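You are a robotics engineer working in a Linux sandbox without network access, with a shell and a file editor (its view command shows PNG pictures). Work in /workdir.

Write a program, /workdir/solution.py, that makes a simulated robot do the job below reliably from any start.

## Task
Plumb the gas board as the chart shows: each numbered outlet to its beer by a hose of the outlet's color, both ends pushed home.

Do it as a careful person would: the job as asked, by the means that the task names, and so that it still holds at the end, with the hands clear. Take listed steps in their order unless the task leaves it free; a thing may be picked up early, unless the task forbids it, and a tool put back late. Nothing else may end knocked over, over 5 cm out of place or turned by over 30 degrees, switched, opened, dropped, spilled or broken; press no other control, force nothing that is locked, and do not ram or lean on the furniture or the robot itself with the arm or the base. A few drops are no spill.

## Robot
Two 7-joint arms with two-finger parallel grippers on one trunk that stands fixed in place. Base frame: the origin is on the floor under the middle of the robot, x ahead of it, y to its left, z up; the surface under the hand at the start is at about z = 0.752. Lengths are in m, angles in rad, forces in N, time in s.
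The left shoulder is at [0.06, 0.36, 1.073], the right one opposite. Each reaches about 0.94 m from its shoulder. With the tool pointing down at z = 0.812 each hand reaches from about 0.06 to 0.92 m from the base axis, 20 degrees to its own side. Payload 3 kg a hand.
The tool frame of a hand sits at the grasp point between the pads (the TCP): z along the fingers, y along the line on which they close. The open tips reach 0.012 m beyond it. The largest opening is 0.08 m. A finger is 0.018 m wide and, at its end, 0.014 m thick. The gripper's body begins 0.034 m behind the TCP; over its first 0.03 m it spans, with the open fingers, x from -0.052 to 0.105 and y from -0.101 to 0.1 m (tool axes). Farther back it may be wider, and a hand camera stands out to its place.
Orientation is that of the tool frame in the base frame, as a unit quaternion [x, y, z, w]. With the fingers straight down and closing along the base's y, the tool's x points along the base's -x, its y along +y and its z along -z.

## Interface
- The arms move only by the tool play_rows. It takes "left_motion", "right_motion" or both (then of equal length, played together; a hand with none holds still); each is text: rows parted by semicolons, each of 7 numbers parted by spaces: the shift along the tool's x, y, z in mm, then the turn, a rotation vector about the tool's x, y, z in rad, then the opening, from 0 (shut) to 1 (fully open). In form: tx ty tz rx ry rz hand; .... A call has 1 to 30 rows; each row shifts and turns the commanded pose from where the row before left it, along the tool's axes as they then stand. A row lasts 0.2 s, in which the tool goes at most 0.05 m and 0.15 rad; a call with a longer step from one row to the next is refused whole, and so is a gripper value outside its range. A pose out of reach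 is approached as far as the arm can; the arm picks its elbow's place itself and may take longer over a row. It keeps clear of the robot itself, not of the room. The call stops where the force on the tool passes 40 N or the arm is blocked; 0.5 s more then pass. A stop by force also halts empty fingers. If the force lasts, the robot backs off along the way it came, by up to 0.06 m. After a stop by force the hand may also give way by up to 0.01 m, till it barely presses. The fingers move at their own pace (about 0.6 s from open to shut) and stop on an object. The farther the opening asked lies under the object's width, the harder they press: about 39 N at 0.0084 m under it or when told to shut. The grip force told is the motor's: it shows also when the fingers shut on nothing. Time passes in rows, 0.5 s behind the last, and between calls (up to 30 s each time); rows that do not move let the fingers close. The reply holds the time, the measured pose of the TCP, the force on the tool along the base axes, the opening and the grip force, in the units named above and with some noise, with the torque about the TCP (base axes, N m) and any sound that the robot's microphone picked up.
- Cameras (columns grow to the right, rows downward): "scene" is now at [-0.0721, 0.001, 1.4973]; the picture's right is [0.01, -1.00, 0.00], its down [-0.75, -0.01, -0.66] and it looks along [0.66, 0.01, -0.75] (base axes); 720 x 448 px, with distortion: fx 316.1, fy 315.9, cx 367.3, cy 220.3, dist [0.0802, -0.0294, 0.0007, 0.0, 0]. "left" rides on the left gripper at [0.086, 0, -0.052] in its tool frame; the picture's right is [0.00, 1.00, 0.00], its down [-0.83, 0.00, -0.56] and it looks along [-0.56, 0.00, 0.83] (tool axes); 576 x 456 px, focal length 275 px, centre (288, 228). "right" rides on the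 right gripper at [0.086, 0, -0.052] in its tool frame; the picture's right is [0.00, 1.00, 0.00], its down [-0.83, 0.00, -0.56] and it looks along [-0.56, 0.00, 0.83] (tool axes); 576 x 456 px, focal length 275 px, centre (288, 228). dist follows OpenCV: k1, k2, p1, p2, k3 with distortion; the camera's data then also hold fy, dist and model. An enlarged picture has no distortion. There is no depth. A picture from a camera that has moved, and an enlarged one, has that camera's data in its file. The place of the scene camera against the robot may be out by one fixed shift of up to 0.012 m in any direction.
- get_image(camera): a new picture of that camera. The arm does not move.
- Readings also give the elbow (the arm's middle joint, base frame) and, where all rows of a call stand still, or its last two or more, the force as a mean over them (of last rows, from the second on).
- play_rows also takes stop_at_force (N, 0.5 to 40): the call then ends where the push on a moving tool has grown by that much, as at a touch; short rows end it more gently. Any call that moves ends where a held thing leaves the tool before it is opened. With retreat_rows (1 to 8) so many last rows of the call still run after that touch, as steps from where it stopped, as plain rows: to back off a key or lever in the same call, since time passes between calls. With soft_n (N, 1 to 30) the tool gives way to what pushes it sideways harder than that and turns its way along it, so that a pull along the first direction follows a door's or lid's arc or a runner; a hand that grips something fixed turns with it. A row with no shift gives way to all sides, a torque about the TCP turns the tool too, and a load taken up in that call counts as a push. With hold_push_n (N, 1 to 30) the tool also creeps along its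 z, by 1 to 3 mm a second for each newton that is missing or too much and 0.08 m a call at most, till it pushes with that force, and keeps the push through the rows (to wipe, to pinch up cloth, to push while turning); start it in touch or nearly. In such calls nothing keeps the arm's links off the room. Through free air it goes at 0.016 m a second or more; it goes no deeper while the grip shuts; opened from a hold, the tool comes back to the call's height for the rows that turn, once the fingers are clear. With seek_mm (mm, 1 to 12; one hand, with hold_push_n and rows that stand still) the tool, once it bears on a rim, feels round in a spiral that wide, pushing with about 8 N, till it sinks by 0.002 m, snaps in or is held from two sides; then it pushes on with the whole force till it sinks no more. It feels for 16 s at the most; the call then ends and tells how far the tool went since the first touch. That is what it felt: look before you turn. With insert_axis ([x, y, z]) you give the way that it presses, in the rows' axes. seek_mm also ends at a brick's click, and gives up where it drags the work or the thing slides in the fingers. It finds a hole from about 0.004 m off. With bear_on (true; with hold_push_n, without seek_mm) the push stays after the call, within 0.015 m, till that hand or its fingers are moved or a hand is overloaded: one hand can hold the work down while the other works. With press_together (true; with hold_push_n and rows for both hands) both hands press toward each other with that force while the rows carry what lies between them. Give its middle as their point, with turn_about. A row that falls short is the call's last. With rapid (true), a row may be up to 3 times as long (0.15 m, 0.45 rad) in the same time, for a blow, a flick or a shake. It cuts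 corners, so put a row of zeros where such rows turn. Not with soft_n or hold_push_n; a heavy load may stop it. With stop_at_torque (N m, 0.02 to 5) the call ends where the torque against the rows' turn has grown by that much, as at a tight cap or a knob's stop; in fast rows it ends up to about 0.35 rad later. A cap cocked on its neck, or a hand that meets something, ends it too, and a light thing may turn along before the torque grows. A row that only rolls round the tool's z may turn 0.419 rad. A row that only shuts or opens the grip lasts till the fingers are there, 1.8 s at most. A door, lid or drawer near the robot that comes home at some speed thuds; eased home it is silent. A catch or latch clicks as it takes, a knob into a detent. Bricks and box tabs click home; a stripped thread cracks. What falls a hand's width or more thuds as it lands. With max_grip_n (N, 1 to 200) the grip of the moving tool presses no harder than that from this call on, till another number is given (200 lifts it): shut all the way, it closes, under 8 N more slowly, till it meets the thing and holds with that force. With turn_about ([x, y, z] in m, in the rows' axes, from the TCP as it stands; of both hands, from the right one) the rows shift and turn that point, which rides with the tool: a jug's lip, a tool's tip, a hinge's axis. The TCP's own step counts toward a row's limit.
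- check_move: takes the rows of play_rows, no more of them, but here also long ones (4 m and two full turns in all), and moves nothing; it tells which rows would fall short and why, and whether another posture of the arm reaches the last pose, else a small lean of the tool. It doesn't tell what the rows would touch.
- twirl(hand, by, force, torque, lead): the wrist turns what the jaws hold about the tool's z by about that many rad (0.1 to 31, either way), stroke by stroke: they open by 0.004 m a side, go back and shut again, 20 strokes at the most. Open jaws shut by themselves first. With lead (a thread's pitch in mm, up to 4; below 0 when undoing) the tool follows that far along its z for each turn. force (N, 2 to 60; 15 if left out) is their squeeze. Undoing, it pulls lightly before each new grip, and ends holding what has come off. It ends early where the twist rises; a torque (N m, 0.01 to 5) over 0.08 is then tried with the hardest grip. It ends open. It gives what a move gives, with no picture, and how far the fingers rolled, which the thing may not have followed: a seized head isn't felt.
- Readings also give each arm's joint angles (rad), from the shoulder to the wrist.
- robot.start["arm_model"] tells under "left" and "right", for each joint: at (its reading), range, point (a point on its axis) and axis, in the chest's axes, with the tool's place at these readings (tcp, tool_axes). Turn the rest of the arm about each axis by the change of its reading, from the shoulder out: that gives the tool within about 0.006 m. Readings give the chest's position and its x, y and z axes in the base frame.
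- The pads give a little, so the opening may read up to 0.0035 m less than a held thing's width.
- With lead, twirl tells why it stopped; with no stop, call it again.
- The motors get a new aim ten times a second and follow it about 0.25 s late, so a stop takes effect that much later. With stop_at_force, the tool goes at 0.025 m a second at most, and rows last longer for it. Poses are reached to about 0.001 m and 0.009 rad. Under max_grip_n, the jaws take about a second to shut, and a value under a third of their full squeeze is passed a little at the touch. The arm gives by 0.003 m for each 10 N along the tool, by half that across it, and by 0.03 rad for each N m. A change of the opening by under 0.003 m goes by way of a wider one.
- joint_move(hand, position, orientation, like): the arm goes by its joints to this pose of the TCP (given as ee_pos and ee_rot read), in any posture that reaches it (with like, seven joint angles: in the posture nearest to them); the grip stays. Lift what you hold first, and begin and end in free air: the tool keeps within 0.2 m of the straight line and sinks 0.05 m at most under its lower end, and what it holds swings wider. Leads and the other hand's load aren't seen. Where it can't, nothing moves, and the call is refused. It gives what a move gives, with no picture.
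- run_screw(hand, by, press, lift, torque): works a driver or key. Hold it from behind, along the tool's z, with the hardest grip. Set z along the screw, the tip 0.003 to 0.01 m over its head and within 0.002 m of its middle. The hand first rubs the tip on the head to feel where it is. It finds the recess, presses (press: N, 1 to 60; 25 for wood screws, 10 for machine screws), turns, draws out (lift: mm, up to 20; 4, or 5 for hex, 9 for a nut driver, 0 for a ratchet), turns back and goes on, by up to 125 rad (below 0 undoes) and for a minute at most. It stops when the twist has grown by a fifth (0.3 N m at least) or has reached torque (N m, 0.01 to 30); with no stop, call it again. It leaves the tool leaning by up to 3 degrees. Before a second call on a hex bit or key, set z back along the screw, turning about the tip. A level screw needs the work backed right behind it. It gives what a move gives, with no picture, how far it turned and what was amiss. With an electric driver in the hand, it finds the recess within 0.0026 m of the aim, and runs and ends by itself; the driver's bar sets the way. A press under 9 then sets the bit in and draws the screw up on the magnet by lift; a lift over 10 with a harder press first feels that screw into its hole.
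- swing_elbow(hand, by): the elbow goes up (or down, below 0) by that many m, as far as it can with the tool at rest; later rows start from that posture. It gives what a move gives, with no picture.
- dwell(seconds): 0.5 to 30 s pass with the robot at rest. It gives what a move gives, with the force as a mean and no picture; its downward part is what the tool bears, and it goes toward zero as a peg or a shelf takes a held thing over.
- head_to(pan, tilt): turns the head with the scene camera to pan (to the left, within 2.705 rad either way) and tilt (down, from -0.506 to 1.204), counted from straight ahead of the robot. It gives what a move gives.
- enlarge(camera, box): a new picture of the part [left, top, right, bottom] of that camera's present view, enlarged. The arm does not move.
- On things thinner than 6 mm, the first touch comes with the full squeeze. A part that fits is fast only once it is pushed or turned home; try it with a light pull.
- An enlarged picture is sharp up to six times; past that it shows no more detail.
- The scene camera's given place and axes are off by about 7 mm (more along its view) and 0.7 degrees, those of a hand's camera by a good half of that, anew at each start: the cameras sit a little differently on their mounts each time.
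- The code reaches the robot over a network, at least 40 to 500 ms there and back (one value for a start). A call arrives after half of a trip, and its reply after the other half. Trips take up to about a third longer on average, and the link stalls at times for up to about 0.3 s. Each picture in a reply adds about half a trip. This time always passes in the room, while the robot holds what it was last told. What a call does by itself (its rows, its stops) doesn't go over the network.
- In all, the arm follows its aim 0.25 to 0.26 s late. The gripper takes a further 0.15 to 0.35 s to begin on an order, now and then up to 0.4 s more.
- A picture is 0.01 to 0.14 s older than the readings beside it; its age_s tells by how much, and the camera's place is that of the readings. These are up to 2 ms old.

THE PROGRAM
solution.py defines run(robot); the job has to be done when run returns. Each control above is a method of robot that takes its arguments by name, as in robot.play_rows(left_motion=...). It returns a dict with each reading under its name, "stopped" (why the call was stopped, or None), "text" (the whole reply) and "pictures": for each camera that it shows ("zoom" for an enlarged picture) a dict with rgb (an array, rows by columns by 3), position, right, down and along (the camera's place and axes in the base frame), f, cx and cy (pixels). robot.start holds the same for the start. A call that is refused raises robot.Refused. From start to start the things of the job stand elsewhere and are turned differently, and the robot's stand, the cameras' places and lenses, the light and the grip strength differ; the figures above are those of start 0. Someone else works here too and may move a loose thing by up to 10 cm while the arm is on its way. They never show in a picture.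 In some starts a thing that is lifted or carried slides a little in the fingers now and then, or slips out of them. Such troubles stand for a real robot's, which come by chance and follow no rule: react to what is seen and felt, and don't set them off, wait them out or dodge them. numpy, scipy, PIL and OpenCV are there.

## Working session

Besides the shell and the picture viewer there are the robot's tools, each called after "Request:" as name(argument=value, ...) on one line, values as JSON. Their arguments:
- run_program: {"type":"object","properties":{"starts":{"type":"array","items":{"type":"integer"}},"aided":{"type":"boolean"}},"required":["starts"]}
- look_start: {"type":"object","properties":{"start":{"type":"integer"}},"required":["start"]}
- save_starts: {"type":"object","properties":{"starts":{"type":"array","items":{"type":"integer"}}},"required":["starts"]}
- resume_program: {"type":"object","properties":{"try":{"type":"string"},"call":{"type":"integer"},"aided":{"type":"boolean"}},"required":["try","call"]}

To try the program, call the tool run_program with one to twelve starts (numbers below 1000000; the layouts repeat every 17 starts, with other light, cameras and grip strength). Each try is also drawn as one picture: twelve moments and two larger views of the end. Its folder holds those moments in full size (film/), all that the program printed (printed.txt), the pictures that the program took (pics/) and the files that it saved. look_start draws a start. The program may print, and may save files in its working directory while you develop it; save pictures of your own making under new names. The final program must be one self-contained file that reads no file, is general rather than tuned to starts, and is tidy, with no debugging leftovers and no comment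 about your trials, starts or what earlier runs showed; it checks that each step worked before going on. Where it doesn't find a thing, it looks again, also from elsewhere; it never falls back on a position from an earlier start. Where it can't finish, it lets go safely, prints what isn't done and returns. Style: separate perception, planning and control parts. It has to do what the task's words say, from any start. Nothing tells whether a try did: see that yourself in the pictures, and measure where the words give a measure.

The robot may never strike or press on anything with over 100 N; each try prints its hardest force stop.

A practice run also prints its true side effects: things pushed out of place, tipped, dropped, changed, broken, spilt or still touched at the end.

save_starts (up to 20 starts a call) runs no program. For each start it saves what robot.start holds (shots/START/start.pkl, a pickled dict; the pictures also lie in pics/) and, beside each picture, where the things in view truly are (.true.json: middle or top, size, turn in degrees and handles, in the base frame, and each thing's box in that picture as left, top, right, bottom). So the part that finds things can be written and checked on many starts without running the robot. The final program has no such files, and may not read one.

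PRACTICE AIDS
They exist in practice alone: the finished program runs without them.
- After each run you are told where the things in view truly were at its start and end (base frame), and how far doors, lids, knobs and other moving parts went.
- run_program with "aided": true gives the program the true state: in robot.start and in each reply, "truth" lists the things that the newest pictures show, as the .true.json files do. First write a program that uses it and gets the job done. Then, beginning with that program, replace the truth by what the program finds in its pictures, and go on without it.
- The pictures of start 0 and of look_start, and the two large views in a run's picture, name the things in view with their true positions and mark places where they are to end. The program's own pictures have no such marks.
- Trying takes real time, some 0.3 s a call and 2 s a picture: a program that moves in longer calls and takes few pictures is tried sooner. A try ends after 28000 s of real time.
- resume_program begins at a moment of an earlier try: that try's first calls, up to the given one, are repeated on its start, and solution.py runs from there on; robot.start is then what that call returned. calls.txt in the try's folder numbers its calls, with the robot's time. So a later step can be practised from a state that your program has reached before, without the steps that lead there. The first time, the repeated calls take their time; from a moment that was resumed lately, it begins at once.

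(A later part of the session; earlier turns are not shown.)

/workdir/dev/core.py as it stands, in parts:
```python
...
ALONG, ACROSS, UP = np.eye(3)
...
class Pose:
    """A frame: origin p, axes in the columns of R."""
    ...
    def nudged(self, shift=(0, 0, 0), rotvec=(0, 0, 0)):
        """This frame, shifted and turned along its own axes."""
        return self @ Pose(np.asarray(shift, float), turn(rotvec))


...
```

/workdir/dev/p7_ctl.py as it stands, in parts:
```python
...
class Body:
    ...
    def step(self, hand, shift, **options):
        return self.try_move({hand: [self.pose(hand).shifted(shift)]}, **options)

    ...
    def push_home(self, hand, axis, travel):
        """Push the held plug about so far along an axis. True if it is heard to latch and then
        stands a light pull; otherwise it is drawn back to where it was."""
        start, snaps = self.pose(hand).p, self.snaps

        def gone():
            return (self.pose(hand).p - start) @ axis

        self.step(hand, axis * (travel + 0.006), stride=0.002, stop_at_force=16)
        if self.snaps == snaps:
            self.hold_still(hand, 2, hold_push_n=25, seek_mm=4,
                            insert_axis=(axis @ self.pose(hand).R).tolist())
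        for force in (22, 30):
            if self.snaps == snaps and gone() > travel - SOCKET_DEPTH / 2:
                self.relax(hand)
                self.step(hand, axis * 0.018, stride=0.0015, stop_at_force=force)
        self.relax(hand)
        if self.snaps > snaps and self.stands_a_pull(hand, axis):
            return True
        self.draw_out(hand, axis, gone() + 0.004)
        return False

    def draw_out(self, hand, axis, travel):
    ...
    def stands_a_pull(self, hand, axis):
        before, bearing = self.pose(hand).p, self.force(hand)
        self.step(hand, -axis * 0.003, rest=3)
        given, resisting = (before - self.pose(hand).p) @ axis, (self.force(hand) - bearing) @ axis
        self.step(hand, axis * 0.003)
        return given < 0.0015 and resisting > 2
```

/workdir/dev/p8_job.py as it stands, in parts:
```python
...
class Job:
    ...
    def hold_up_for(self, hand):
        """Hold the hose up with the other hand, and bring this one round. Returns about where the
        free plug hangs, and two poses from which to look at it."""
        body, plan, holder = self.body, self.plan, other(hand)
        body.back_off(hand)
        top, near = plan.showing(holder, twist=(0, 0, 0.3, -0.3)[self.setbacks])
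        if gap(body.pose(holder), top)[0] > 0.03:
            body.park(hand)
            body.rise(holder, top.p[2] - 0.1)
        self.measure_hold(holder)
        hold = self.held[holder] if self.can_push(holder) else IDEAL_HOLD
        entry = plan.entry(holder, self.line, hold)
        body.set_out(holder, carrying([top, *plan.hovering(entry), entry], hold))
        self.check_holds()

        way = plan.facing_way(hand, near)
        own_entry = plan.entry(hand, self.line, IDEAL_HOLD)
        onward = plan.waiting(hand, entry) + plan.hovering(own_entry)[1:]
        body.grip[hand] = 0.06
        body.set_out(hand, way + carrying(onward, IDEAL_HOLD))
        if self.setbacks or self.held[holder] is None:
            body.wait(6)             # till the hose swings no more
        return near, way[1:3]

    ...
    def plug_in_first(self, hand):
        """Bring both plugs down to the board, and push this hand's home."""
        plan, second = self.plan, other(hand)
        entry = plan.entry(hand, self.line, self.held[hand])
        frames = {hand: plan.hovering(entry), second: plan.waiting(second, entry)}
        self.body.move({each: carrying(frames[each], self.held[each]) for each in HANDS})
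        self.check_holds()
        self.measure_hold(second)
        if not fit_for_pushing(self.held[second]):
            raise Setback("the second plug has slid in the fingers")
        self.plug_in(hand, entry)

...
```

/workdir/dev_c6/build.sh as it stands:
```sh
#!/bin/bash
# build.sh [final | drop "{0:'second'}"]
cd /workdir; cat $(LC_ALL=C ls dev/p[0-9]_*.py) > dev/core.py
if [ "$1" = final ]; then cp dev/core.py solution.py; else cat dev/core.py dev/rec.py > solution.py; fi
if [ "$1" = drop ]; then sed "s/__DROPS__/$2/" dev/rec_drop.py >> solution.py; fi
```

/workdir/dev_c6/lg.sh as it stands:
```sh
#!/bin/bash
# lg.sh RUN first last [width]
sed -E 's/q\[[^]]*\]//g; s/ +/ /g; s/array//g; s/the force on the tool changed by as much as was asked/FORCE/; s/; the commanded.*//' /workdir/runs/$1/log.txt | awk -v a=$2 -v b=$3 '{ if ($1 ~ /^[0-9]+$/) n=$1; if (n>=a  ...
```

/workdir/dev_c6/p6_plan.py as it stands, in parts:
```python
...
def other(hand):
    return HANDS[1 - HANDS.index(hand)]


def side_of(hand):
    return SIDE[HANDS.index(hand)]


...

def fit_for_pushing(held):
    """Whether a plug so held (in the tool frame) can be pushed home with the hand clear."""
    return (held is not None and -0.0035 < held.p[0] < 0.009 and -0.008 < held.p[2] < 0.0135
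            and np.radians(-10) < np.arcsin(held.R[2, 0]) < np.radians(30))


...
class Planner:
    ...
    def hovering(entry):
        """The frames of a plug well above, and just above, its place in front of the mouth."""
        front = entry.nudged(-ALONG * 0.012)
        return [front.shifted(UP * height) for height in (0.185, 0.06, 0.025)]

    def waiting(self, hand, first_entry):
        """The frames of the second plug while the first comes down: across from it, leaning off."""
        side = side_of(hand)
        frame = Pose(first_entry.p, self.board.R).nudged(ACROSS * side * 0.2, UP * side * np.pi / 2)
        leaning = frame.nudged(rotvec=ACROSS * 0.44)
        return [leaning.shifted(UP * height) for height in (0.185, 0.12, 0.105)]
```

Request:
resume_program(try="016_start954193", call=252)

```text
start 954193: the program ran to its end; ended at 459 s after 8 calls; force stops 0; side effects: gb blue4 b is still touched; picture: runs/017_start954193/film.png
truly, at the start (base frame, m): red gas hose middle [0.488, 0.344, 0.744]; red hose plug middle [0.469, 0.25, 0.748], turned -170.0 degrees; red hose plug middle [0.536, 0.261, 0.748], turned -171.0 degrees; red gas hose middle [0.619, -0.427, 0.744]; red hose plug middle [0.587, -0.337, 0.748], turned -1.0 degrees; red hose plug middle [0.655, -0.339, 0.748], turned -1.0 degrees; red gas hose middle [0.736, 0.317, 0.744]; red hose plug middle [0.721, 0.223, 0.748], turned -169.0 degrees; red hose plug middle [0.787, 0.236, 0.748], turned -169.0 degrees; red gas hose middle [0.721, -0.366, 0.744]; red hose plug middle [0.73, -0.271, 0.748], turned -26.0 degrees; red hose plug middle [0.791, -0.301, 0.748], turned -26.0 degrees; blue gas hose middle [0.64, 0.359, 0.744]; blue hose plug middle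 [0.593, 0.276, 0.748], turned 171.0 degrees; blue hose plug middle [0.66, 0.266, 0.748], turned 171.0 degrees; blue gas hose middle [0.462, -0.396, 0.744]
truly, at the end (base frame, m): red gas hose middle [0.696, -0.019, 0.766]; red hose plug middle [0.72, 0.086, 0.782], turned 0.0 degrees; red hose plug middle [0.592, 0.017, 0.761], turned 63.0 degrees; red gas hose middle [0.735, -0.02, 0.782]; red hose plug middle [0.72, -0.145, 0.782], turned 180.0 degrees; red hose plug middle [0.676, 0.086, 0.782], turned 0.0 degrees; red gas hose middle [0.736, 0.317, 0.744]; red hose plug middle [0.721, 0.223, 0.748], turned -169.0 degrees; red hose plug middle [0.787, 0.236, 0.748], turned -169.0 degrees; red gas hose middle [0.721, -0.366, 0.744]; blue gas hose middle [0.528, -0.023, 0.849]; blue hose plug middle [0.5, 0.085, 0.782], turned 0.0 degrees; blue hose plug middle [0.5, -0.138, 0.885], turned 173.0 degrees; blue gas hose middle [0.633, -0.013, 0.783]; blue hose plug middle [0.676, -0.142, 0.782], turned -180.0 degrees; blue hose plug middle [0.544, 0.084, 0.782], turned 1.0 degrees
[0, 0, 0] [0.4998, 0.0791, 0.7893] [0.74, 2.87, 0.47] None None
[0, 0.002, 0] [0.4997, 0.0791, 0.7894] [0.81, -1.83, -0.73] None None
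[0, 0.002, 0] [0.4996, 0.0791, 0.7894] [1.07, -4.78, -1.07] None None
[0, 0.002, 0] [0.4998, 0.0795, 0.7893] [2.27, -10.53, -2.59] None None
[0, 0.002, 0] [0.4997, 0.08, 0.7894] [3.46, -13.41, -3.58] None None
[0, 0.002, 0] [0.4996, 0.0802, 0.7897] [3.9, -18.42, -4.9] None None
[0, -0.007, 0] [0.4998, 0.0801, 0.7894] [1.65, -3.21, -0.98] None None
[0, 0, 0] [0.4996, 0.0809, 0.7892] [0.32, -0.7, -0.43] None None
```

Request:
resume_program(try="016_start339863", call=152)

```text
start 339863: the program ran to its end; ended at 256 s after 8 calls; force stops 0; side effects: none; picture: runs/018_start339863/film.png
truly, at the start (base frame, m): red gas hose middle [0.547, 0.282, 0.744]; red hose plug middle [0.508, 0.194, 0.748], turned 177.0 degrees; red hose plug middle [0.576, 0.191, 0.748], turned 177.0 degrees; red gas hose middle [0.578, -0.34, 0.751]; red hose plug middle [0.658, -0.323, 0.75], turned 118.0 degrees; red hose plug middle [0.666, -0.346, 0.755], turned 70.0 degrees; red gas hose middle [0.78, 0.279, 0.747]; red hose plug middle [0.836, 0.21, 0.748], turned -121.0 degrees; red hose plug middle [0.851, 0.227, 0.748], turned -146.0 degrees; red gas hose middle [0.782, -0.454, 0.744]; red hose plug middle [0.76, -0.361, 0.748], turned -8.0 degrees; red hose plug middle [0.828, -0.37, 0.748], turned -8.0 degrees; blue gas hose middle [0.699, 0.309, 0.744]; blue hose plug middle [0.635, 0.239, 0.748], turned 158.0 degrees; blue hose plug middle [0.695, 0.215, 0.748], turned 156.0 degrees; blue gas hose middle [0.591, -0.358, 0.748]
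truly, at the end (base frame, m): red gas hose middle [0.761, -0.092, 0.785]; red hose plug middle [0.77, 0.035, 0.782], turned 0.0 degrees; red hose plug middle [0.684, -0.188, 0.782], turned 175.0 degrees; red gas hose middle [0.578, -0.34, 0.751]; red hose plug middle [0.658, -0.323, 0.75], turned 118.0 degrees; red hose plug middle [0.666, -0.346, 0.755], turned 70.0 degrees; red gas hose middle [0.78, 0.279, 0.747]; red hose plug middle [0.836, 0.21, 0.748], turned -121.0 degrees; red hose plug middle [0.851, 0.227, 0.748], turned -146.0 degrees; red gas hose middle [0.7, -0.092, 0.773]; red hose plug middle [0.626, -0.026, 0.761], turned 32.0 degrees; red hose plug middle [0.723, 0.006, 0.763], turned 6.0 degrees; blue gas hose middle [0.699, 0.309, 0.744]; blue hose plug middle [0.635, 0.239, 0.748], turned 158.0 degrees; blue hose plug middle [0.695, 0.215, 0.748], turned 156.0 degrees; blue gas hose middle [0.591, -0.358, 0.748]
[0, 0, 0] [0.7275, 0.0085, 0.7822] [-0.09, -0.36, -0.11] None None
[0, 0.002, 0] [0.7276, 0.0103, 0.7821] [0.24, 0.03, -0.14] None None
[0, 0.002, 0] [0.7269, 0.0117, 0.7818] [0.48, -2.21, -0.18] None None
[0, 0.002, 0] [0.7268, 0.0118, 0.782] [-1.18, -5.66, -0.15] None None
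[0, 0.002, 0] [0.7268, 0.0118, 0.7821] [-0.21, -7.46, -0.44] None None
[0, 0.002, 0] [0.7267, 0.0119, 0.7821] [1.67, -11.22, 0.05] None None
[0, -0.007, 0] [0.7279, 0.011, 0.781] [0.04, -0.37, 0.42] None None
[0, 0, 0] [0.7279, 0.011, 0.7811] [0.08, -0.15, 0.09] None None
```

```bash
cd /workdir; python3 - <<'E'
def sub(p, old, new):
    s=open(p).read(); assert s.count(old)==1,(p,old,s.count(old)); open(p,'w').write(s.replace(old,new))
sub('dev/p7_ctl.py','''        if self.snaps > snaps and self.stands_a_pull(hand, axis):
            return True
''','''        if self.snaps > snaps and self.stands_a_pull(hand, axis):
            self.step(hand, axis * 0.012, stride=0.003, rest=1)      # take up the latch's play
            self.step(hand, -axis * 0.008)
            return True
''')
sub('dev/p7_ctl.py','''        self.step(hand, axis * 0.003)
        return given''','''        return given''')
sub('dev/p6_plan.py','''    def waiting(self, hand, first_entry):
        """The frames of the second plug while the first comes down: across from it, leaning off."""
        side = side_of(hand)
        frame = Pose(first_entry.p, self.board.R).nudged(ACROSS * side * 0.2, UP * side * np.pi / 2)
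        leaning = frame.nudged(rotvec=ACROSS * 0.44)
''','''    def waiting(self, hand, first_entry, first_hold):
        """The frames of the second plug while the first comes down: across from it, and leaning
        off by more than the first hand leans toward it."""
        side = side_of(hand)
        frame = Pose(first_entry.p, self.board.R).nudged(ACROSS * side * 0.2, UP * side * np.pi / 2)
        leaning = frame.nudged(rotvec=ACROSS * (0.24 + max(lean_of(first_hold), 0.2)))
''')
sub('dev/p6_plan.py','''def fit_for_pushing(held):''','''def lean_of(held):
    """How far the hand leans back over the tube when a plug so held lies level."""
    return np.arcsin(held.R[2, 0])


def fit_for_pushing(held):''')
sub('dev/p6_plan.py','''np.radians(-10) < np.arcsin(held.R[2, 0]) < np.radians(30)''','''np.radians(-10) < lean_of(held) < np.radians(30)''')
sub('dev/p8_job.py','plan.waiting(hand, entry) +','plan.waiting(hand, entry, hold) +')
sub('dev/p8_job.py','''        plan, second = self.plan, other(hand)
        entry = plan.entry(hand, self.line, self.held[hand])
        frames = {hand: plan.hovering(entry), second: plan.waiting(second, entry)}''','''        plan, second, hold = self.plan, other(hand), self.held[hand]
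        entry = plan.entry(hand, self.line, hold)
        frames = {hand: plan.hovering(entry), second: plan.waiting(second, entry, hold)}''')
E
bash dev/build.sh; python3 tmp/lint.py; bash dev/lg.sh 016_start682854 1 500 200 | grep -B14 -A22 "## Setback" | sed 's/make_lines\///'; bash dev/lg.sh 016_start861468 1 500 200 | grep -B9 -A1 "## Setback" | sed 's/make_lines\///'
```

```text
unused globals ['run']
unused methods []
unused attrs set()
 hanging_plug 1.7s (0.86, ([0.0219, 0.0549, 0.0036]), ([-0.4594, 0.1307, -0.8786]), '')
 239 [411.7] take_free_plug/move | l [0.625 0.04 1.007] F[0.1 0.2 0.3] op 39.8 16.7 
 240 take_free_plug/look picture 61 left
 241 [413.6] take_free_plug/settle/move | l [ 0.622 -0.005 1.003] F[-0.7 -0.4 0.5] op 39.8 16.7 
 242 [414.5] take_free_plug/settle/step | l [ 0.623 -0.005 1.002] F[ 0.3 -0.3 0.4] op 39.8 16.7 
 243 [415.9] take_free_plug/set_grip/hold_still | l [ 0.623 -0.005 1.002] F[0.1 0.2 0.3] op 15.6 16.7 
 244 take_free_plug/measure_hold/look picture 62 left
 held_plug 0.3s (([ 1.8, 0. , -0.5]), 0.7, 'was', ([2., 0., 0.]), '')
 245 [417.6] feel_holds/wait op 15.6 16.7 
 246 [422.2] plug_in_first/move | l [0.722 0.123 0.886] F[ 0.1 -0.8 0.8] | r [ 0.717 -0.061 0.815] F[-0.5 -0.5 -0.2] op 15.6 16.9 
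 247 plug_in_first/measure_hold/look picture 63 left
 held_plug 0.4s (([ 2.4, 0. , -0. ]), 0.8, 'was', ([ 1.8, 0. , -0.5]), '')
 248 plug_in_first/plug_in/measure_hold/look picture 64 right
 held_plug 0.4s (([-2.3, -0. , 6.4]), 33.2, 'was', ([-0.8, 0. , 7.2]), '')
## Setback: the plug has slid in the fingers
 249 [424.7] feel_holds/wait op 15.6 16.9 
 250 [427.1] let_end_hang | l [0.659 0.122 1.102] F[ 0. -0.3 -0.8] | r [ 0.655 -0.062 1.032] F[ 0.1 -0.1 -0.7] op 15.6 16.9 
 251 [428.4] let_end_hang/set_grip/hold_still | r [ 0.655 -0.062 1.032] F[ 0. -0. -0.1] op 15.6 59.7 
 252 [430.1] let_end_hang/step | r [ 0.653 -0.143 1.091] F[0.2 0.6 0.2] op 15.6 59.7 
 253 [432.9] let_end_hang/park/swing | r [ 0.36 -0.55 1.05] F[-0.2 -0.3 -0.1] op 15.5 59.7 
 254 [434.0] feel_holds/wait op 15.5 59.7 
 255 take_free_plug/hold_up_for/measure_hold/look picture 65 left
 held_plug 0.4s (([ 2.8, 0. , -0.1]), -0.1, 'was', ([ 2.4, 0. , -0. ]), '')
 256 [438.8] take_free_plug/hold_up_for/set_out/move | l [0.552 0.06 1.182] F[-0.9 0.4 -0.5] op 15.5 59.7 
 257 [442.4] take_free_plug/hold_up_for/set_out/swing | r [ 0.6 -0.2 1.056] F[-0.3 -0.1 -0.2] op 15.5 59.7 
 258 [444.9] take_free_plug/look_from/move | r [ 0.558 -0.101 0.996] F[-0.2 0.4 -0.2] op 15.5 59.7 
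 259 take_free_plug/look_from/look picture 66 right
 260 [446.9] take_free_plug/look_from/move | r [ 0.643 -0.098 0.997] F[ 0.7 0.8 -0.5] op 15.5 59.7 
 261 take_free_plug/look_from/look picture 67 right
 seek_plugs 1.7s ('red', [(0.69, ([0.626, 0.013, 0.994]), ([-0.24, -0.31, -0.92]))])
 hanging_plug 1.7s (0.69, ([ 0.026 , -0.0471, -0.0028]), ([-0.2413, -0.3135, -0.9184]), '')
 262 [451.0] take_free_plug/move | r [ 0.63 -0.03 1.009] F[0.2 0.7 1. ] op 15.5 39.8 
 263 take_free_plug/look picture 68 right
 264 [453.1] take_free_plug/settle/move | r [0.625 0.016 0.997] F[ 0.2 -0.4 0.3] op 15.5 39.8 
 265 [454.0] take_free_plug/settle/step | r [0.626 0.016 0.997] F[0.7 0. 0. ] op 15.5 39.8 
 266 [455.3] take_free_plug/set_grip/hold_still | r [0.626 0.016 0.997] F[-0.2 0. -0. ] op 15.5 16.7 
 267 take_free_plug/measure_hold/look picture 69 right
 287 [482.4] take_free_plug/hold_up_for/set_out/swing | r [ 0.6 -0.2 1.057] F[-0.1 0.4 0.4] op 16.7 26.2 
 288 [484.9] take_free_plug/look_from/move | r [ 0.555 -0.1 0.997] F[ 1. -0.1 -0.3] op 16.7 59.7 
 289 take_free_plug/look_from/look picture 72 right
 290 [486.7] take_free_plug/look_from/move | r [ 0.645 -0.1 0.996] F[ 0.2 -0.3 0.7] op 16.7 59.7 
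 291 take_free_plug/look_from/look picture 73 right
 seek_plugs 2.1s ('red', [(0.84, ([0.615, 0.005, 0.995]), ([-0.46, -0.18, -0.87]))])
 hanging_plug 2.1s (0.84, ([ 0.0154, -0.0551, -0.0019]), ([-0.4628, -0.1772, -0.8686]), '')
 292 [491.3] take_free_plug/move | r [ 0.62 -0.039 1.004] F[-0.8 -0.1 0.1] op 16.2 39.9 
 293 take_free_plug/look picture 74 right
## Setback: the hanging plug has moved
 294 [492.9] feel_holds/wait op 16.2 39.9 
```

Request:
run_program(starts=[57,76254,562213,61116,455010,993773,994044,900469,390787,731,20518,444444], aided=false)

```text
start 57: the program ran to its end; ended at 868 s after 446 calls; force stops 0; side effects: none; picture: runs/019_start57/film.png
truly, at the start (base frame, m): red gas hose middle [0.54, 0.332, 0.744]; red hose plug middle [0.518, 0.239, 0.748], turned -172.0 degrees; red hose plug middle [0.585, 0.248, 0.748], turned -172.0 degrees; red gas hose middle [0.688, -0.452, 0.746]; red hose plug middle [0.632, -0.375, 0.748], turned 16.0 degrees; red hose plug middle [0.691, -0.359, 0.749], turned 19.0 degrees; red gas hose middle [0.847, 0.255, 0.744]; red hose plug middle [0.822, 0.163, 0.748], turned -175.0 degrees; red hose plug middle [0.889, 0.17, 0.748], turned -175.0 degrees; red gas hose middle [0.757, -0.437, 0.748]; red hose plug middle [0.742, -0.344, 0.748], turned -12.0 degrees; red hose plug middle [0.804, -0.354, 0.748], turned -9.0 degrees; blue gas hose middle [0.655, 0.32, 0.744]; blue hose plug middle [0.637, 0.226, 0.748], turned -170.0 degrees; blue hose plug middle [0.704, 0.238, 0.748], turned -170.0 degrees; blue gas hose middle [0.508, -0.466, 0.744]
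truly, at the end (base frame, m): red gas hose middle [0.756, -0.095, 0.782]; red hose plug middle [0.77, 0.035, 0.782], turned 0.0 degrees; red hose plug middle [0.682, -0.195, 0.782], turned 180.0 degrees; red gas hose middle [0.637, -0.096, 0.784]; red hose plug middle [0.55, -0.195, 0.782], turned 180.0 degrees; red hose plug middle [0.682, 0.035, 0.782], turned 0.0 degrees; red gas hose middle [0.784, -0.07, 0.789]; red hose plug middle [0.726, 0.035, 0.782], turned 1.0 degrees; red hose plug middle [0.77, -0.195, 0.783], turned 178.0 degrees; red gas hose middle [0.64, -0.079, 0.809]; red hose plug middle [0.638, 0.035, 0.782], turned 0.0 degrees; red hose plug middle [0.638, -0.195, 0.782], turned 0.0 degrees; blue gas hose middle [0.58, -0.077, 0.801]; blue hose plug middle [0.594, -0.195, 0.782], turned 0.0 degrees; blue hose plug middle [0.55, 0.035, 0.782], turned 0.0 degrees; blue gas hose middle [0.682, -0.064, 0.776]
All lines are plumbed as the chart shows.

start 76254: the program ran to its end; ended at 729 s after 417 calls; force stops 0; side effects: none; picture: runs/019_start76254/film.png
truly, at the start (base frame, m): red gas hose middle [0.506, 0.257, 0.744]; red hose plug middle [0.512, 0.162, 0.748], turned -156.0 degrees; red hose plug middle [0.574, 0.19, 0.748], turned -156.0 degrees; red gas hose middle [0.701, -0.477, 0.744]; red hose plug middle [0.632, -0.411, 0.748], turned 25.0 degrees; red hose plug middle [0.693, -0.382, 0.748], turned 26.0 degrees; red gas hose middle [0.795, 0.254, 0.744]; red hose plug middle [0.77, 0.162, 0.748], turned -174.0 degrees; red hose plug middle [0.838, 0.169, 0.748], turned -175.0 degrees; red gas hose middle [0.822, -0.422, 0.744]; red hose plug middle [0.772, -0.341, 0.748], turned 10.0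 degrees; red hose plug middle [0.839, -0.328, 0.748], turned 11.0 degrees; blue gas hose middle [0.674, 0.304, 0.744]; blue hose plug middle [0.652, 0.211, 0.748], turned -173.0 degrees; blue hose plug middle [0.719, 0.22, 0.748], turned -173.0 degrees; blue gas hose middle [0.489, -0.443, 0.744]
truly, at the end (base frame, m): red gas hose middle [0.756, -0.094, 0.786]; red hose plug middle [0.77, 0.036, 0.782], turned 0.0 degrees; red hose plug middle [0.682, -0.195, 0.782], turned 179.0 degrees; red gas hose middle [0.785, -0.071, 0.784]; red hose plug middle [0.77, -0.195, 0.782], turned 180.0 degrees; red hose plug middle [0.726, 0.036, 0.782], turned 0.0 degrees; red gas hose middle [0.64, -0.079, 0.809]; red hose plug middle [0.638, -0.195, 0.782], turned 0.0 degrees; red hose plug middle [0.638, 0.036, 0.782], turned -1.0 degrees; red gas hose middle [0.638, -0.096, 0.786]; red hose plug middle [0.551, -0.195, 0.782], turned 178.0 degrees; red hose plug middle [0.682, 0.036, 0.782], turned 0.0 degrees; blue gas hose middle [0.578, -0.077, 0.803]; blue hose plug middle [0.594, -0.195, 0.782], turned 0.0 degrees; blue hose plug middle [0.55, 0.036, 0.782], turned 0.0 degrees; blue gas hose middle [0.682, -0.064, 0.777]
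All lines are plumbed as the chart shows.

start 562213: the program ran to its end; ended at 762 s after 477 calls; force stops 0; side effects: none; picture: runs/019_start562213/film.png
truly, at the start (base frame, m): red gas hose middle [0.54, 0.332, 0.744]; red hose plug middle [0.518, 0.239, 0.748], turned -172.0 degrees; red hose plug middle [0.585, 0.248, 0.748], turned -172.0 degrees; red gas hose middle [0.688, -0.452, 0.746]; red hose plug middle [0.632, -0.375, 0.748], turned 16.0 degrees; red hose plug middle [0.691, -0.359, 0.749], turned 19.0 degrees; red gas hose middle [0.847, 0.255, 0.744]; red hose plug middle [0.822, 0.163, 0.748], turned -175.0 degrees; red hose plug middle [0.889, 0.17, 0.748], turned -175.0 degrees; red gas hose middle [0.757, -0.437, 0.748]; red hose plug middle [0.742, -0.344, 0.748], turned -12.0 degrees; red hose plug middle [0.804, -0.354, 0.748], turned -9.0 degrees; blue gas hose middle [0.655, 0.32, 0.744]; blue hose plug middle [0.637, 0.226, 0.748], turned -170.0 degrees; blue hose plug middle [0.704, 0.238, 0.748], turned -170.0 degrees; blue gas hose middle [0.508, -0.466, 0.744]
truly, at the end (base frame, m): red gas hose middle [0.756, -0.095, 0.782]; red hose plug middle [0.77, 0.035, 0.782], turned 1.0 degrees; red hose plug middle [0.682, -0.195, 0.782], turned 180.0 degrees; red gas hose middle [0.637, -0.096, 0.783]; red hose plug middle [0.55, -0.195, 0.782], turned 180.0 degrees; red hose plug middle [0.682, 0.035, 0.782], turned 0.0 degrees; red gas hose middle [0.783, -0.07, 0.789]; red hose plug middle [0.726, 0.035, 0.782], turned 0.0 degrees; red hose plug middle [0.77, -0.195, 0.782], turned -180.0 degrees; red gas hose middle [0.644, -0.079, 0.807]; red hose plug middle [0.638, 0.035, 0.782],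 turned -1.0 degrees; red hose plug middle [0.638, -0.195, 0.782], turned 0.0 degrees; blue gas hose middle [0.609, -0.07, 0.781]; blue hose plug middle [0.55, 0.035, 0.782], turned 0.0 degrees; blue hose plug middle [0.594, -0.195, 0.782], turned 180.0 degrees; blue gas hose middle [0.68, -0.064, 0.773]
The hose slipped out of the left hand.
Setback: no plug is seen to hang still from the hose
All lines are plumbed as the chart shows.

start 61116: the program ran to its end; ended at 734 s after 433 calls; force stops 0; side effects: none; picture: runs/019_start61116/film.png
truly, at the start (base frame, m): red gas hose middle [0.442, 0.23, 0.744]; red hose plug middle [0.451, 0.135, 0.748], turned -154.0 degrees; red hose plug middle [0.512, 0.165, 0.748], turned -154.0 degrees; red gas hose middle [0.609, -0.521, 0.744]; red hose plug middle [0.575, -0.429, 0.748], turned 1.0 degrees; red hose plug middle [0.643, -0.433, 0.748], turned 1.0 degrees; red gas hose middle [0.884, 0.202, 0.744]; red hose plug middle [0.801, 0.154, 0.748], turned 141.0 degrees; red hose plug middle [0.854, 0.111, 0.748], turned 141.0 degrees; red gas hose middle [0.759, -0.466, 0.744]; red hose plug middle [0.733, -0.374, 0.748], turned -5.0 degrees; red hose plug middle [0.801, -0.38, 0.748], turned -5.0 degrees; blue gas hose middle [0.599, 0.27, 0.744]; blue hose plug middle [0.559, 0.184, 0.748], turned 176.0 degrees; blue hose plug middle [0.627, 0.179, 0.748], turned 176.0 degrees; blue gas hose middle [0.519, -0.519, 0.744]
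truly, at the end (base frame, m): red gas hose middle [0.692, -0.134, 0.799]; red hose plug middle [0.72, -0.245, 0.782], turned 1.0 degrees; red hose plug middle [0.676, -0.015, 0.782], turned 0.0 degrees; red gas hose middle [0.706, -0.145, 0.783]; red hose plug middle [0.632, -0.245, 0.782], turned 180.0 degrees; red hose plug middle [0.72, -0.015, 0.782], turned 0.0 degrees; red gas hose middle [0.624, -0.129, 0.796]; red hose plug middle [0.588, -0.015, 0.782], turned 0.0 degrees; red hose plug middle [0.588, -0.245, 0.782], turned -180.0 degrees; red gas hose middle [0.587, -0.146, 0.784]; red hose plug middle [0.5, -0.245, 0.782], turned 179.0 degrees; red hose plug middle [0.632, -0.015, 0.782], turned 0.0 degrees; blue gas hose middle [0.559, -0.121, 0.782]; blue hose plug middle [0.5, -0.015, 0.782], turned 1.0 degrees; blue hose plug middle [0.544, -0.245, 0.782], turned 180.0 degrees; blue gas hose middle [0.632, -0.114, 0.776]
All lines are plumbed as the chart shows.

start 455010: the program ran to its end; ended at 837 s after 431 calls; force stops 0; side effects: none; picture: runs/019_start455010/film.png
truly, at the start (base frame, m): red gas hose middle [0.58, 0.414, 0.744]; red hose plug middle [0.517, 0.343, 0.748], turned 159.0 degrees; red hose plug middle [0.58, 0.319, 0.748], turned 159.0 degrees; red gas hose middle [0.678, -0.339, 0.744]; red hose plug middle [0.628, -0.257, 0.748], turned 10.0 degrees; red hose plug middle [0.695, -0.245, 0.748], turned 10.0 degrees; red gas hose middle [0.811, 0.407, 0.744]; red hose plug middle [0.766, 0.323, 0.748], turned 172.0 degrees; red hose plug middle [0.833, 0.314, 0.748], turned 172.0 degrees; red gas hose middle [0.858, -0.316, 0.744]; red hose plug middle [0.777, -0.264, 0.748], turned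 37.0 degrees; red hose plug middle [0.832, -0.224, 0.748], turned 37.0 degrees; blue gas hose middle [0.716, 0.392, 0.744]; blue hose plug middle [0.651, 0.322, 0.748], turned 158.0 degrees; blue hose plug middle [0.714, 0.297, 0.748], turned 158.0 degrees; blue gas hose middle [0.551, -0.372, 0.744]
truly, at the end (base frame, m): red gas hose middle [0.756, 0.006, 0.78]; red hose plug middle [0.77, 0.136, 0.782], turned 0.0 degrees; red hose plug middle [0.682, -0.095, 0.782], turned 179.0 degrees; red gas hose middle [0.785, 0.028, 0.788]; red hose plug middle [0.77, -0.095, 0.782], turned 180.0 degrees; red hose plug middle [0.726, 0.136, 0.782], turned 0.0 degrees; red gas hose middle [0.638, 0.005, 0.786]; red hose plug middle [0.682, 0.136, 0.782], turned 0.0 degrees; red hose plug middle [0.55, -0.095, 0.782], turned 179.0 degrees; red gas hose middle [0.677, 0.02, 0.78]; red hose plug middle [0.638, -0.095, 0.782], turned 180.0 degrees; red hose plug middle [0.638, 0.136, 0.782], turned 0.0 degrees; blue gas hose middle [0.609, 0.03, 0.784]; blue hose plug middle [0.55, 0.136, 0.782], turned 0.0 degrees; blue hose plug middle [0.594, -0.095, 0.782], turned 180.0 degrees; blue gas hose middle [0.682, 0.036, 0.776]
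All lines are plumbed as the chart shows.

start 993773: the program ran to its end; ended at 778 s after 419 calls; force stops 0; side effects: none; picture: runs/019_start993773/film.png
truly, at the start (base frame, m): red gas hose middle [0.519, 0.351, 0.744]; red hose plug middle [0.459, 0.277, 0.748], turned 162.0 degrees; red hose plug middle [0.524, 0.256, 0.748], turned 162.0 degrees; red gas hose middle [0.619, -0.403, 0.744]; red hose plug middle [0.587, -0.312, 0.748], turned -2.0 degrees; red hose plug middle [0.655, -0.314, 0.748], turned -1.0 degrees; red gas hose middle [0.709, 0.314, 0.744]; red hose plug middle [0.686, 0.221, 0.748], turned -174.0 degrees; red hose plug middle [0.753, 0.229, 0.748], turned -173.0 degrees; red gas hose middle [0.717, -0.368, 0.744]; red hose plug middle [0.7, -0.274, 0.748], turned -11.0 degrees; red hose plug middle [0.767, -0.287, 0.748], turned -11.0 degrees; blue gas hose middle [0.62, 0.378, 0.744]; blue hose plug middle [0.599, 0.285, 0.748], turned -172.0 degrees; blue hose plug middle [0.666, 0.294, 0.748], turned -172.0 degrees; blue gas hose middle [0.476, -0.367, 0.744]
truly, at the end (base frame, m): red gas hose middle [0.706, -0.045, 0.784]; red hose plug middle [0.72, 0.085, 0.782], turned 0.0 degrees; red hose plug middle [0.632, -0.145, 0.782], turned 179.0 degrees; red gas hose middle [0.735, -0.02, 0.782]; red hose plug middle [0.72, -0.145, 0.782], turned 179.0 degrees; red hose plug middle [0.676, 0.085, 0.782], turned 0.0 degrees; red gas hose middle [0.566, -0.029, 0.799]; red hose plug middle [0.5, -0.145, 0.782], turned -1.0 degrees; red hose plug middle [0.632, 0.085, 0.782], turned 0.0 degrees; red gas hose middle [0.593, -0.031, 0.81]; red hose plug middle [0.588, 0.085, 0.782], turned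 -180.0 degrees; red hose plug middle [0.588, -0.145, 0.783], turned -179.0 degrees; blue gas hose middle [0.559, -0.021, 0.782]; blue hose plug middle [0.5, 0.085, 0.782], turned 0.0 degrees; blue hose plug middle [0.544, -0.145, 0.782], turned 180.0 degrees; blue gas hose middle [0.631, -0.014, 0.776]
All lines are plumbed as the chart shows.

start 994044: the program ran to its end; ended at 660 s after 417 calls; force stops 0; side effects: none; picture: runs/019_start994044/film.png
truly, at the start (base frame, m): red gas hose middle [0.534, 0.259, 0.744]; red hose plug middle [0.497, 0.171, 0.748], turned 178.0 degrees; red hose plug middle [0.565, 0.169, 0.748], turned 178.0 degrees; red gas hose middle [0.664, -0.486, 0.744]; red hose plug middle [0.631, -0.396, 0.748], turned -1.0 degrees; red hose plug middle [0.699, -0.396, 0.748], turned 0.0 degrees; red gas hose middle [0.741, 0.268, 0.744]; red hose plug middle [0.74, 0.172, 0.748], turned -160.0 degrees; red hose plug middle [0.803, 0.196, 0.748], turned -160.0 degrees; red gas hose middle [0.817, -0.437, 0.744]; red hose plug middle [0.744, -0.376, 0.748], turned 29.0 degrees; red hose plug middle [0.803, -0.343, 0.748], turned 29.0 degrees; blue gas hose middle [0.653, 0.267, 0.744]; blue hose plug middle [0.623, 0.176, 0.748], turned -177.0 degrees; blue hose plug middle [0.691, 0.179, 0.748], turned -178.0 degrees; blue gas hose middle [0.591, -0.418, 0.744]
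truly, at the end (base frame, m): red gas hose middle [0.736, -0.086, 0.793]; red hose plug middle [0.682, -0.195, 0.782], turned -1.0 degrees; red hose plug middle [0.77, 0.036, 0.782], turned -1.0 degrees; red gas hose middle [0.753, -0.08, 0.807]; red hose plug middle [0.726, 0.036, 0.782], turned -180.0 degrees; red hose plug middle [0.77, -0.195, 0.782], turned -180.0 degrees; red gas hose middle [0.676, -0.079, 0.791]; red hose plug middle [0.638, 0.035, 0.782], turned 1.0 degrees; red hose plug middle [0.638, -0.195, 0.782], turned 180.0 degrees; red gas hose middle [0.638, -0.096, 0.782]; red hose plug middle [0.55, -0.195, 0.782], turned 179.0 degrees; red hose plug middle [0.682, 0.036, 0.782], turned 0.0 degrees; blue gas hose middle [0.682, -0.064, 0.781]; blue hose plug middle [0.594, 0.036, 0.782], turned 1.0 degrees; blue hose plug middle [0.726, -0.195, 0.782], turned -180.0 degrees; blue gas hose middle [0.604, -0.072, 0.775]
All lines are plumbed as the chart shows.

start 900469: the program ran to its end; ended at 771 s after 411 calls; force stops 0; side effects: none; picture: runs/019_start900469/film.png
truly, at the start (base frame, m): red gas hose middle [0.492, 0.409, 0.744]; red hose plug middle [0.446, 0.326, 0.748], turned 171.0 degrees; red hose plug middle [0.513, 0.315, 0.748], turned 171.0 degrees; red gas hose middle [0.587, -0.271, 0.744]; red hose plug middle [0.574, -0.177, 0.748], turned -13.0 degrees; red hose plug middle [0.64, -0.192, 0.748], turned -13.0 degrees; red gas hose middle [0.818, 0.438, 0.744]; red hose plug middle [0.744, 0.378, 0.748], turned 150.0 degrees; red hose plug middle [0.803, 0.343, 0.748], turned 150.0 degrees; red gas hose middle [0.802, -0.258, 0.744]; red hose plug middle [0.744, -0.182, 0.748],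 turned 17.0 degrees; red hose plug middle [0.809, -0.163, 0.748], turned 17.0 degrees; blue gas hose middle [0.571, 0.464, 0.744]; blue hose plug middle [0.574, 0.368, 0.748], turned -157.0 degrees; blue hose plug middle [0.637, 0.395, 0.748], turned -157.0 degrees; blue gas hose middle [0.471, -0.332, 0.744]
truly, at the end (base frame, m): red gas hose middle [0.707, 0.056, 0.785]; red hose plug middle [0.72, 0.185, 0.782], turned 1.0 degrees; red hose plug middle [0.632, -0.045, 0.782], turned 179.0 degrees; red gas hose middle [0.702, 0.07, 0.81]; red hose plug middle [0.676, 0.186, 0.782], turned 180.0 degrees; red hose plug middle [0.72, -0.045, 0.782], turned -180.0 degrees; red gas hose middle [0.627, 0.071, 0.789]; red hose plug middle [0.588, 0.186, 0.782], turned 0.0 degrees; red hose plug middle [0.588, -0.045, 0.782], turned 179.0 degrees; red gas hose middle [0.588, 0.054, 0.783]; red hose plug middle [0.5, -0.045, 0.782], turned 179.0 degrees; red hose plug middle [0.632, 0.186, 0.782], turned 0.0 degrees; blue gas hose middle [0.559, 0.08, 0.782]; blue hose plug middle [0.5, 0.186, 0.782], turned 0.0 degrees; blue hose plug middle [0.544, -0.045, 0.782], turned 179.0 degrees; blue gas hose middle [0.632, 0.086, 0.776]
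All lines are plumbed as the chart shows.

start 390787: the program ran to its end; ended at 656 s after 417 calls; force stops 0; side effects: none; picture: runs/019_start390787/film.png
truly, at the start (base frame, m): red gas hose middle [0.566, 0.303, 0.746]; red hose plug middle [0.536, 0.213, 0.749], turned -177.0 degrees; red hose plug middle [0.602, 0.214, 0.748], turned -178.0 degrees; red gas hose middle [0.586, -0.525, 0.744]; red hose plug middle [0.586, -0.433, 0.748], turned -22.0 degrees; red hose plug middle [0.644, -0.448, 0.748], turned -17.0 degrees; red gas hose middle [0.746, 0.255, 0.744]; red hose plug middle [0.699, 0.171, 0.748], turned 171.0 degrees; red hose plug middle [0.766, 0.161, 0.748], turned 171.0 degrees; red gas hose middle [0.76, -0.494, 0.744]; red hose plug middle [0.722, -0.406, 0.748], turned 2.0 degrees; red hose plug middle [0.79, -0.403, 0.748], turned 2.0 degrees; blue gas hose middle [0.528, 0.229, 0.744]; blue hose plug middle [0.508, 0.135, 0.748], turned -171.0 degrees; blue hose plug middle [0.575, 0.147, 0.748], turned -172.0 degrees; blue gas hose middle [0.558, -0.521, 0.75]
truly, at the end (base frame, m): red gas hose middle [0.627, -0.129, 0.787]; red hose plug middle [0.588, -0.014, 0.782], turned 1.0 degrees; red hose plug middle [0.588, -0.245, 0.782], turned -180.0 degrees; red gas hose middle [0.706, -0.145, 0.782]; red hose plug middle [0.632, -0.245, 0.782], turned 180.0 degrees; red hose plug middle [0.72, -0.014, 0.782], turned 1.0 degrees; red gas hose middle [0.734, -0.12, 0.789]; red hose plug middle [0.676, -0.014, 0.782], turned 1.0 degrees; red hose plug middle [0.72, -0.245, 0.782], turned 180.0 degrees; red gas hose middle [0.587, -0.145, 0.776]; red hose plug middle [0.5, -0.245, 0.782],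 turned 179.0 degrees; red hose plug middle [0.632, -0.014, 0.782], turned 0.0 degrees; blue gas hose middle [0.559, -0.12, 0.785]; blue hose plug middle [0.5, -0.015, 0.782], turned 1.0 degrees; blue hose plug middle [0.544, -0.245, 0.782], turned 180.0 degrees; blue gas hose middle [0.632, -0.114, 0.774]
All lines are plumbed as the chart shows.

start 731: the program ran to its end; ended at 865 s after 454 calls; force stops 0; side effects: none; picture: runs/019_start731/film.png
truly, at the start (base frame, m): red gas hose middle [0.488, 0.344, 0.744]; red hose plug middle [0.469, 0.25, 0.748], turned -170.0 degrees; red hose plug middle [0.536, 0.261, 0.748], turned -171.0 degrees; red gas hose middle [0.619, -0.427, 0.744]; red hose plug middle [0.587, -0.337, 0.748], turned -1.0 degrees; red hose plug middle [0.655, -0.339, 0.748], turned -1.0 degrees; red gas hose middle [0.736, 0.317, 0.744]; red hose plug middle [0.721, 0.223, 0.748], turned -169.0 degrees; red hose plug middle [0.787, 0.236, 0.748], turned -169.0 degrees; red gas hose middle [0.721, -0.366, 0.744]; red hose plug middle [0.73, -0.271, 0.748], turned -26.0 degrees; red hose plug middle [0.791, -0.301, 0.748], turned -26.0 degrees; blue gas hose middle [0.64, 0.359, 0.744]; blue hose plug middle [0.593, 0.276, 0.748], turned 171.0 degrees; blue hose plug middle [0.66, 0.266, 0.748], turned 171.0 degrees; blue gas hose middle [0.462, -0.396, 0.744]
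truly, at the end (base frame, m): red gas hose middle [0.705, -0.044, 0.774]; red hose plug middle [0.72, 0.086, 0.782], turned 0.0 degrees; red hose plug middle [0.632, -0.145, 0.782], turned 180.0 degrees; red gas hose middle [0.735, -0.02, 0.781]; red hose plug middle [0.72, -0.145, 0.782], turned 180.0 degrees; red hose plug middle [0.676, 0.086, 0.782], turned 0.0 degrees; red gas hose middle [0.588, -0.045, 0.783]; red hose plug middle [0.632, 0.086, 0.782], turned 0.0 degrees; red hose plug middle [0.5, -0.145, 0.782], turned 179.0 degrees; red gas hose middle [0.627, -0.029, 0.786]; red hose plug middle [0.588, -0.145, 0.782], turned 180.0 degrees; red hose plug middle [0.588, 0.086, 0.782], turned 0.0 degrees; blue gas hose middle [0.559, -0.02, 0.783]; blue hose plug middle [0.5, 0.086, 0.782], turned 1.0 degrees; blue hose plug middle [0.544, -0.145, 0.782], turned 179.0 degrees; blue gas hose middle [0.632, -0.014, 0.776]
All lines are plumbed as the chart shows.

start 20518: the program ran to its end; ended at 923 s after 467 calls; force stops 0; side effects: none; picture: runs/019_start20518/film.png
truly, at the start (base frame, m): red gas hose middle [0.547, 0.282, 0.744]; red hose plug middle [0.508, 0.194, 0.748], turned 177.0 degrees; red hose plug middle [0.576, 0.191, 0.748], turned 177.0 degrees; red gas hose middle [0.578, -0.34, 0.751]; red hose plug middle [0.658, -0.323, 0.75], turned 118.0 degrees; red hose plug middle [0.666, -0.346, 0.755], turned 70.0 degrees; red gas hose middle [0.78, 0.279, 0.747]; red hose plug middle [0.836, 0.21, 0.748], turned -121.0 degrees; red hose plug middle [0.851, 0.227, 0.748], turned -146.0 degrees; red gas hose middle [0.782, -0.454, 0.744]; red hose plug middle [0.76, -0.361, 0.748], turned -8.0 degrees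; red hose plug middle [0.828, -0.37, 0.748], turned -8.0 degrees; blue gas hose middle [0.699, 0.309, 0.744]; blue hose plug middle [0.635, 0.239, 0.748], turned 158.0 degrees; blue hose plug middle [0.695, 0.215, 0.748], turned 156.0 degrees; blue gas hose middle [0.591, -0.358, 0.748]
truly, at the end (base frame, m): red gas hose middle [0.757, -0.095, 0.78]; red hose plug middle [0.77, 0.035, 0.782], turned 0.0 degrees; red hose plug middle [0.682, -0.195, 0.782], turned 179.0 degrees; red gas hose middle [0.677, -0.081, 0.779]; red hose plug middle [0.638, -0.195, 0.782], turned 179.0 degrees; red hose plug middle [0.638, 0.035, 0.782], turned 0.0 degrees; red gas hose middle [0.616, -0.082, 0.797]; red hose plug middle [0.682, 0.035, 0.782], turned -1.0 degrees; red hose plug middle [0.55, -0.195, 0.782], turned -1.0 degrees; red gas hose middle [0.785, -0.071, 0.782]; red hose plug middle [0.77, -0.195, 0.782], turned 179.0 degrees; red hose plug middle [0.726, 0.035, 0.782], turned 0.0 degrees; blue gas hose middle [0.681, -0.064, 0.779]; blue hose plug middle [0.594, 0.035, 0.782], turned 0.0 degrees; blue hose plug middle [0.726, -0.195, 0.782], turned -180.0 degrees; blue gas hose middle [0.609, -0.072, 0.789]
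All lines are plumbed as the chart shows.

start 444444: the program ran to its end; ended at 691 s after 414 calls; force stops 0; side effects: none; picture: runs/019_start444444/film.png
truly, at the start (base frame, m): red gas hose middle [0.492, 0.409, 0.744]; red hose plug middle [0.446, 0.326, 0.748], turned 171.0 degrees; red hose plug middle [0.513, 0.315, 0.748], turned 171.0 degrees; red gas hose middle [0.587, -0.271, 0.744]; red hose plug middle [0.574, -0.177, 0.748], turned -13.0 degrees; red hose plug middle [0.64, -0.192, 0.748], turned -13.0 degrees; red gas hose middle [0.818, 0.438, 0.744]; red hose plug middle [0.744, 0.378, 0.748], turned 150.0 degrees; red hose plug middle [0.803, 0.343, 0.748], turned 150.0 degrees; red gas hose middle [0.802, -0.258, 0.744]; red hose plug middle [0.744, -0.182, 0.748], turned 17.0 degrees; red hose plug middle [0.809, -0.163, 0.748], turned 17.0 degrees; blue gas hose middle [0.571, 0.464, 0.744]; blue hose plug middle [0.574, 0.368, 0.748], turned -157.0 degrees; blue hose plug middle [0.637, 0.395, 0.748], turned -157.0 degrees; blue gas hose middle [0.471, -0.332, 0.744]
truly, at the end (base frame, m): red gas hose middle [0.706, 0.056, 0.781]; red hose plug middle [0.72, 0.186, 0.782], turned 0.0 degrees; red hose plug middle [0.632, -0.045, 0.782], turned 179.0 degrees; red gas hose middle [0.7, 0.069, 0.809]; red hose plug middle [0.676, 0.186, 0.782], turned -180.0 degrees; red hose plug middle [0.72, -0.045, 0.782], turned -179.0 degrees; red gas hose middle [0.587, 0.055, 0.784]; red hose plug middle [0.632, 0.186, 0.782], turned 0.0 degrees; red hose plug middle [0.5, -0.045, 0.782], turned 180.0 degrees; red gas hose middle [0.627, 0.07, 0.781]; red hose plug middle [0.588, -0.045, 0.782], turned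 180.0 degrees; red hose plug middle [0.588, 0.186, 0.782], turned 1.0 degrees; blue gas hose middle [0.559, 0.08, 0.785]; blue hose plug middle [0.5, 0.186, 0.782], turned 1.0 degrees; blue hose plug middle [0.544, -0.045, 0.782], turned 180.0 degrees; blue gas hose middle [0.631, 0.086, 0.776]
All lines are plumbed as the chart shows.
```

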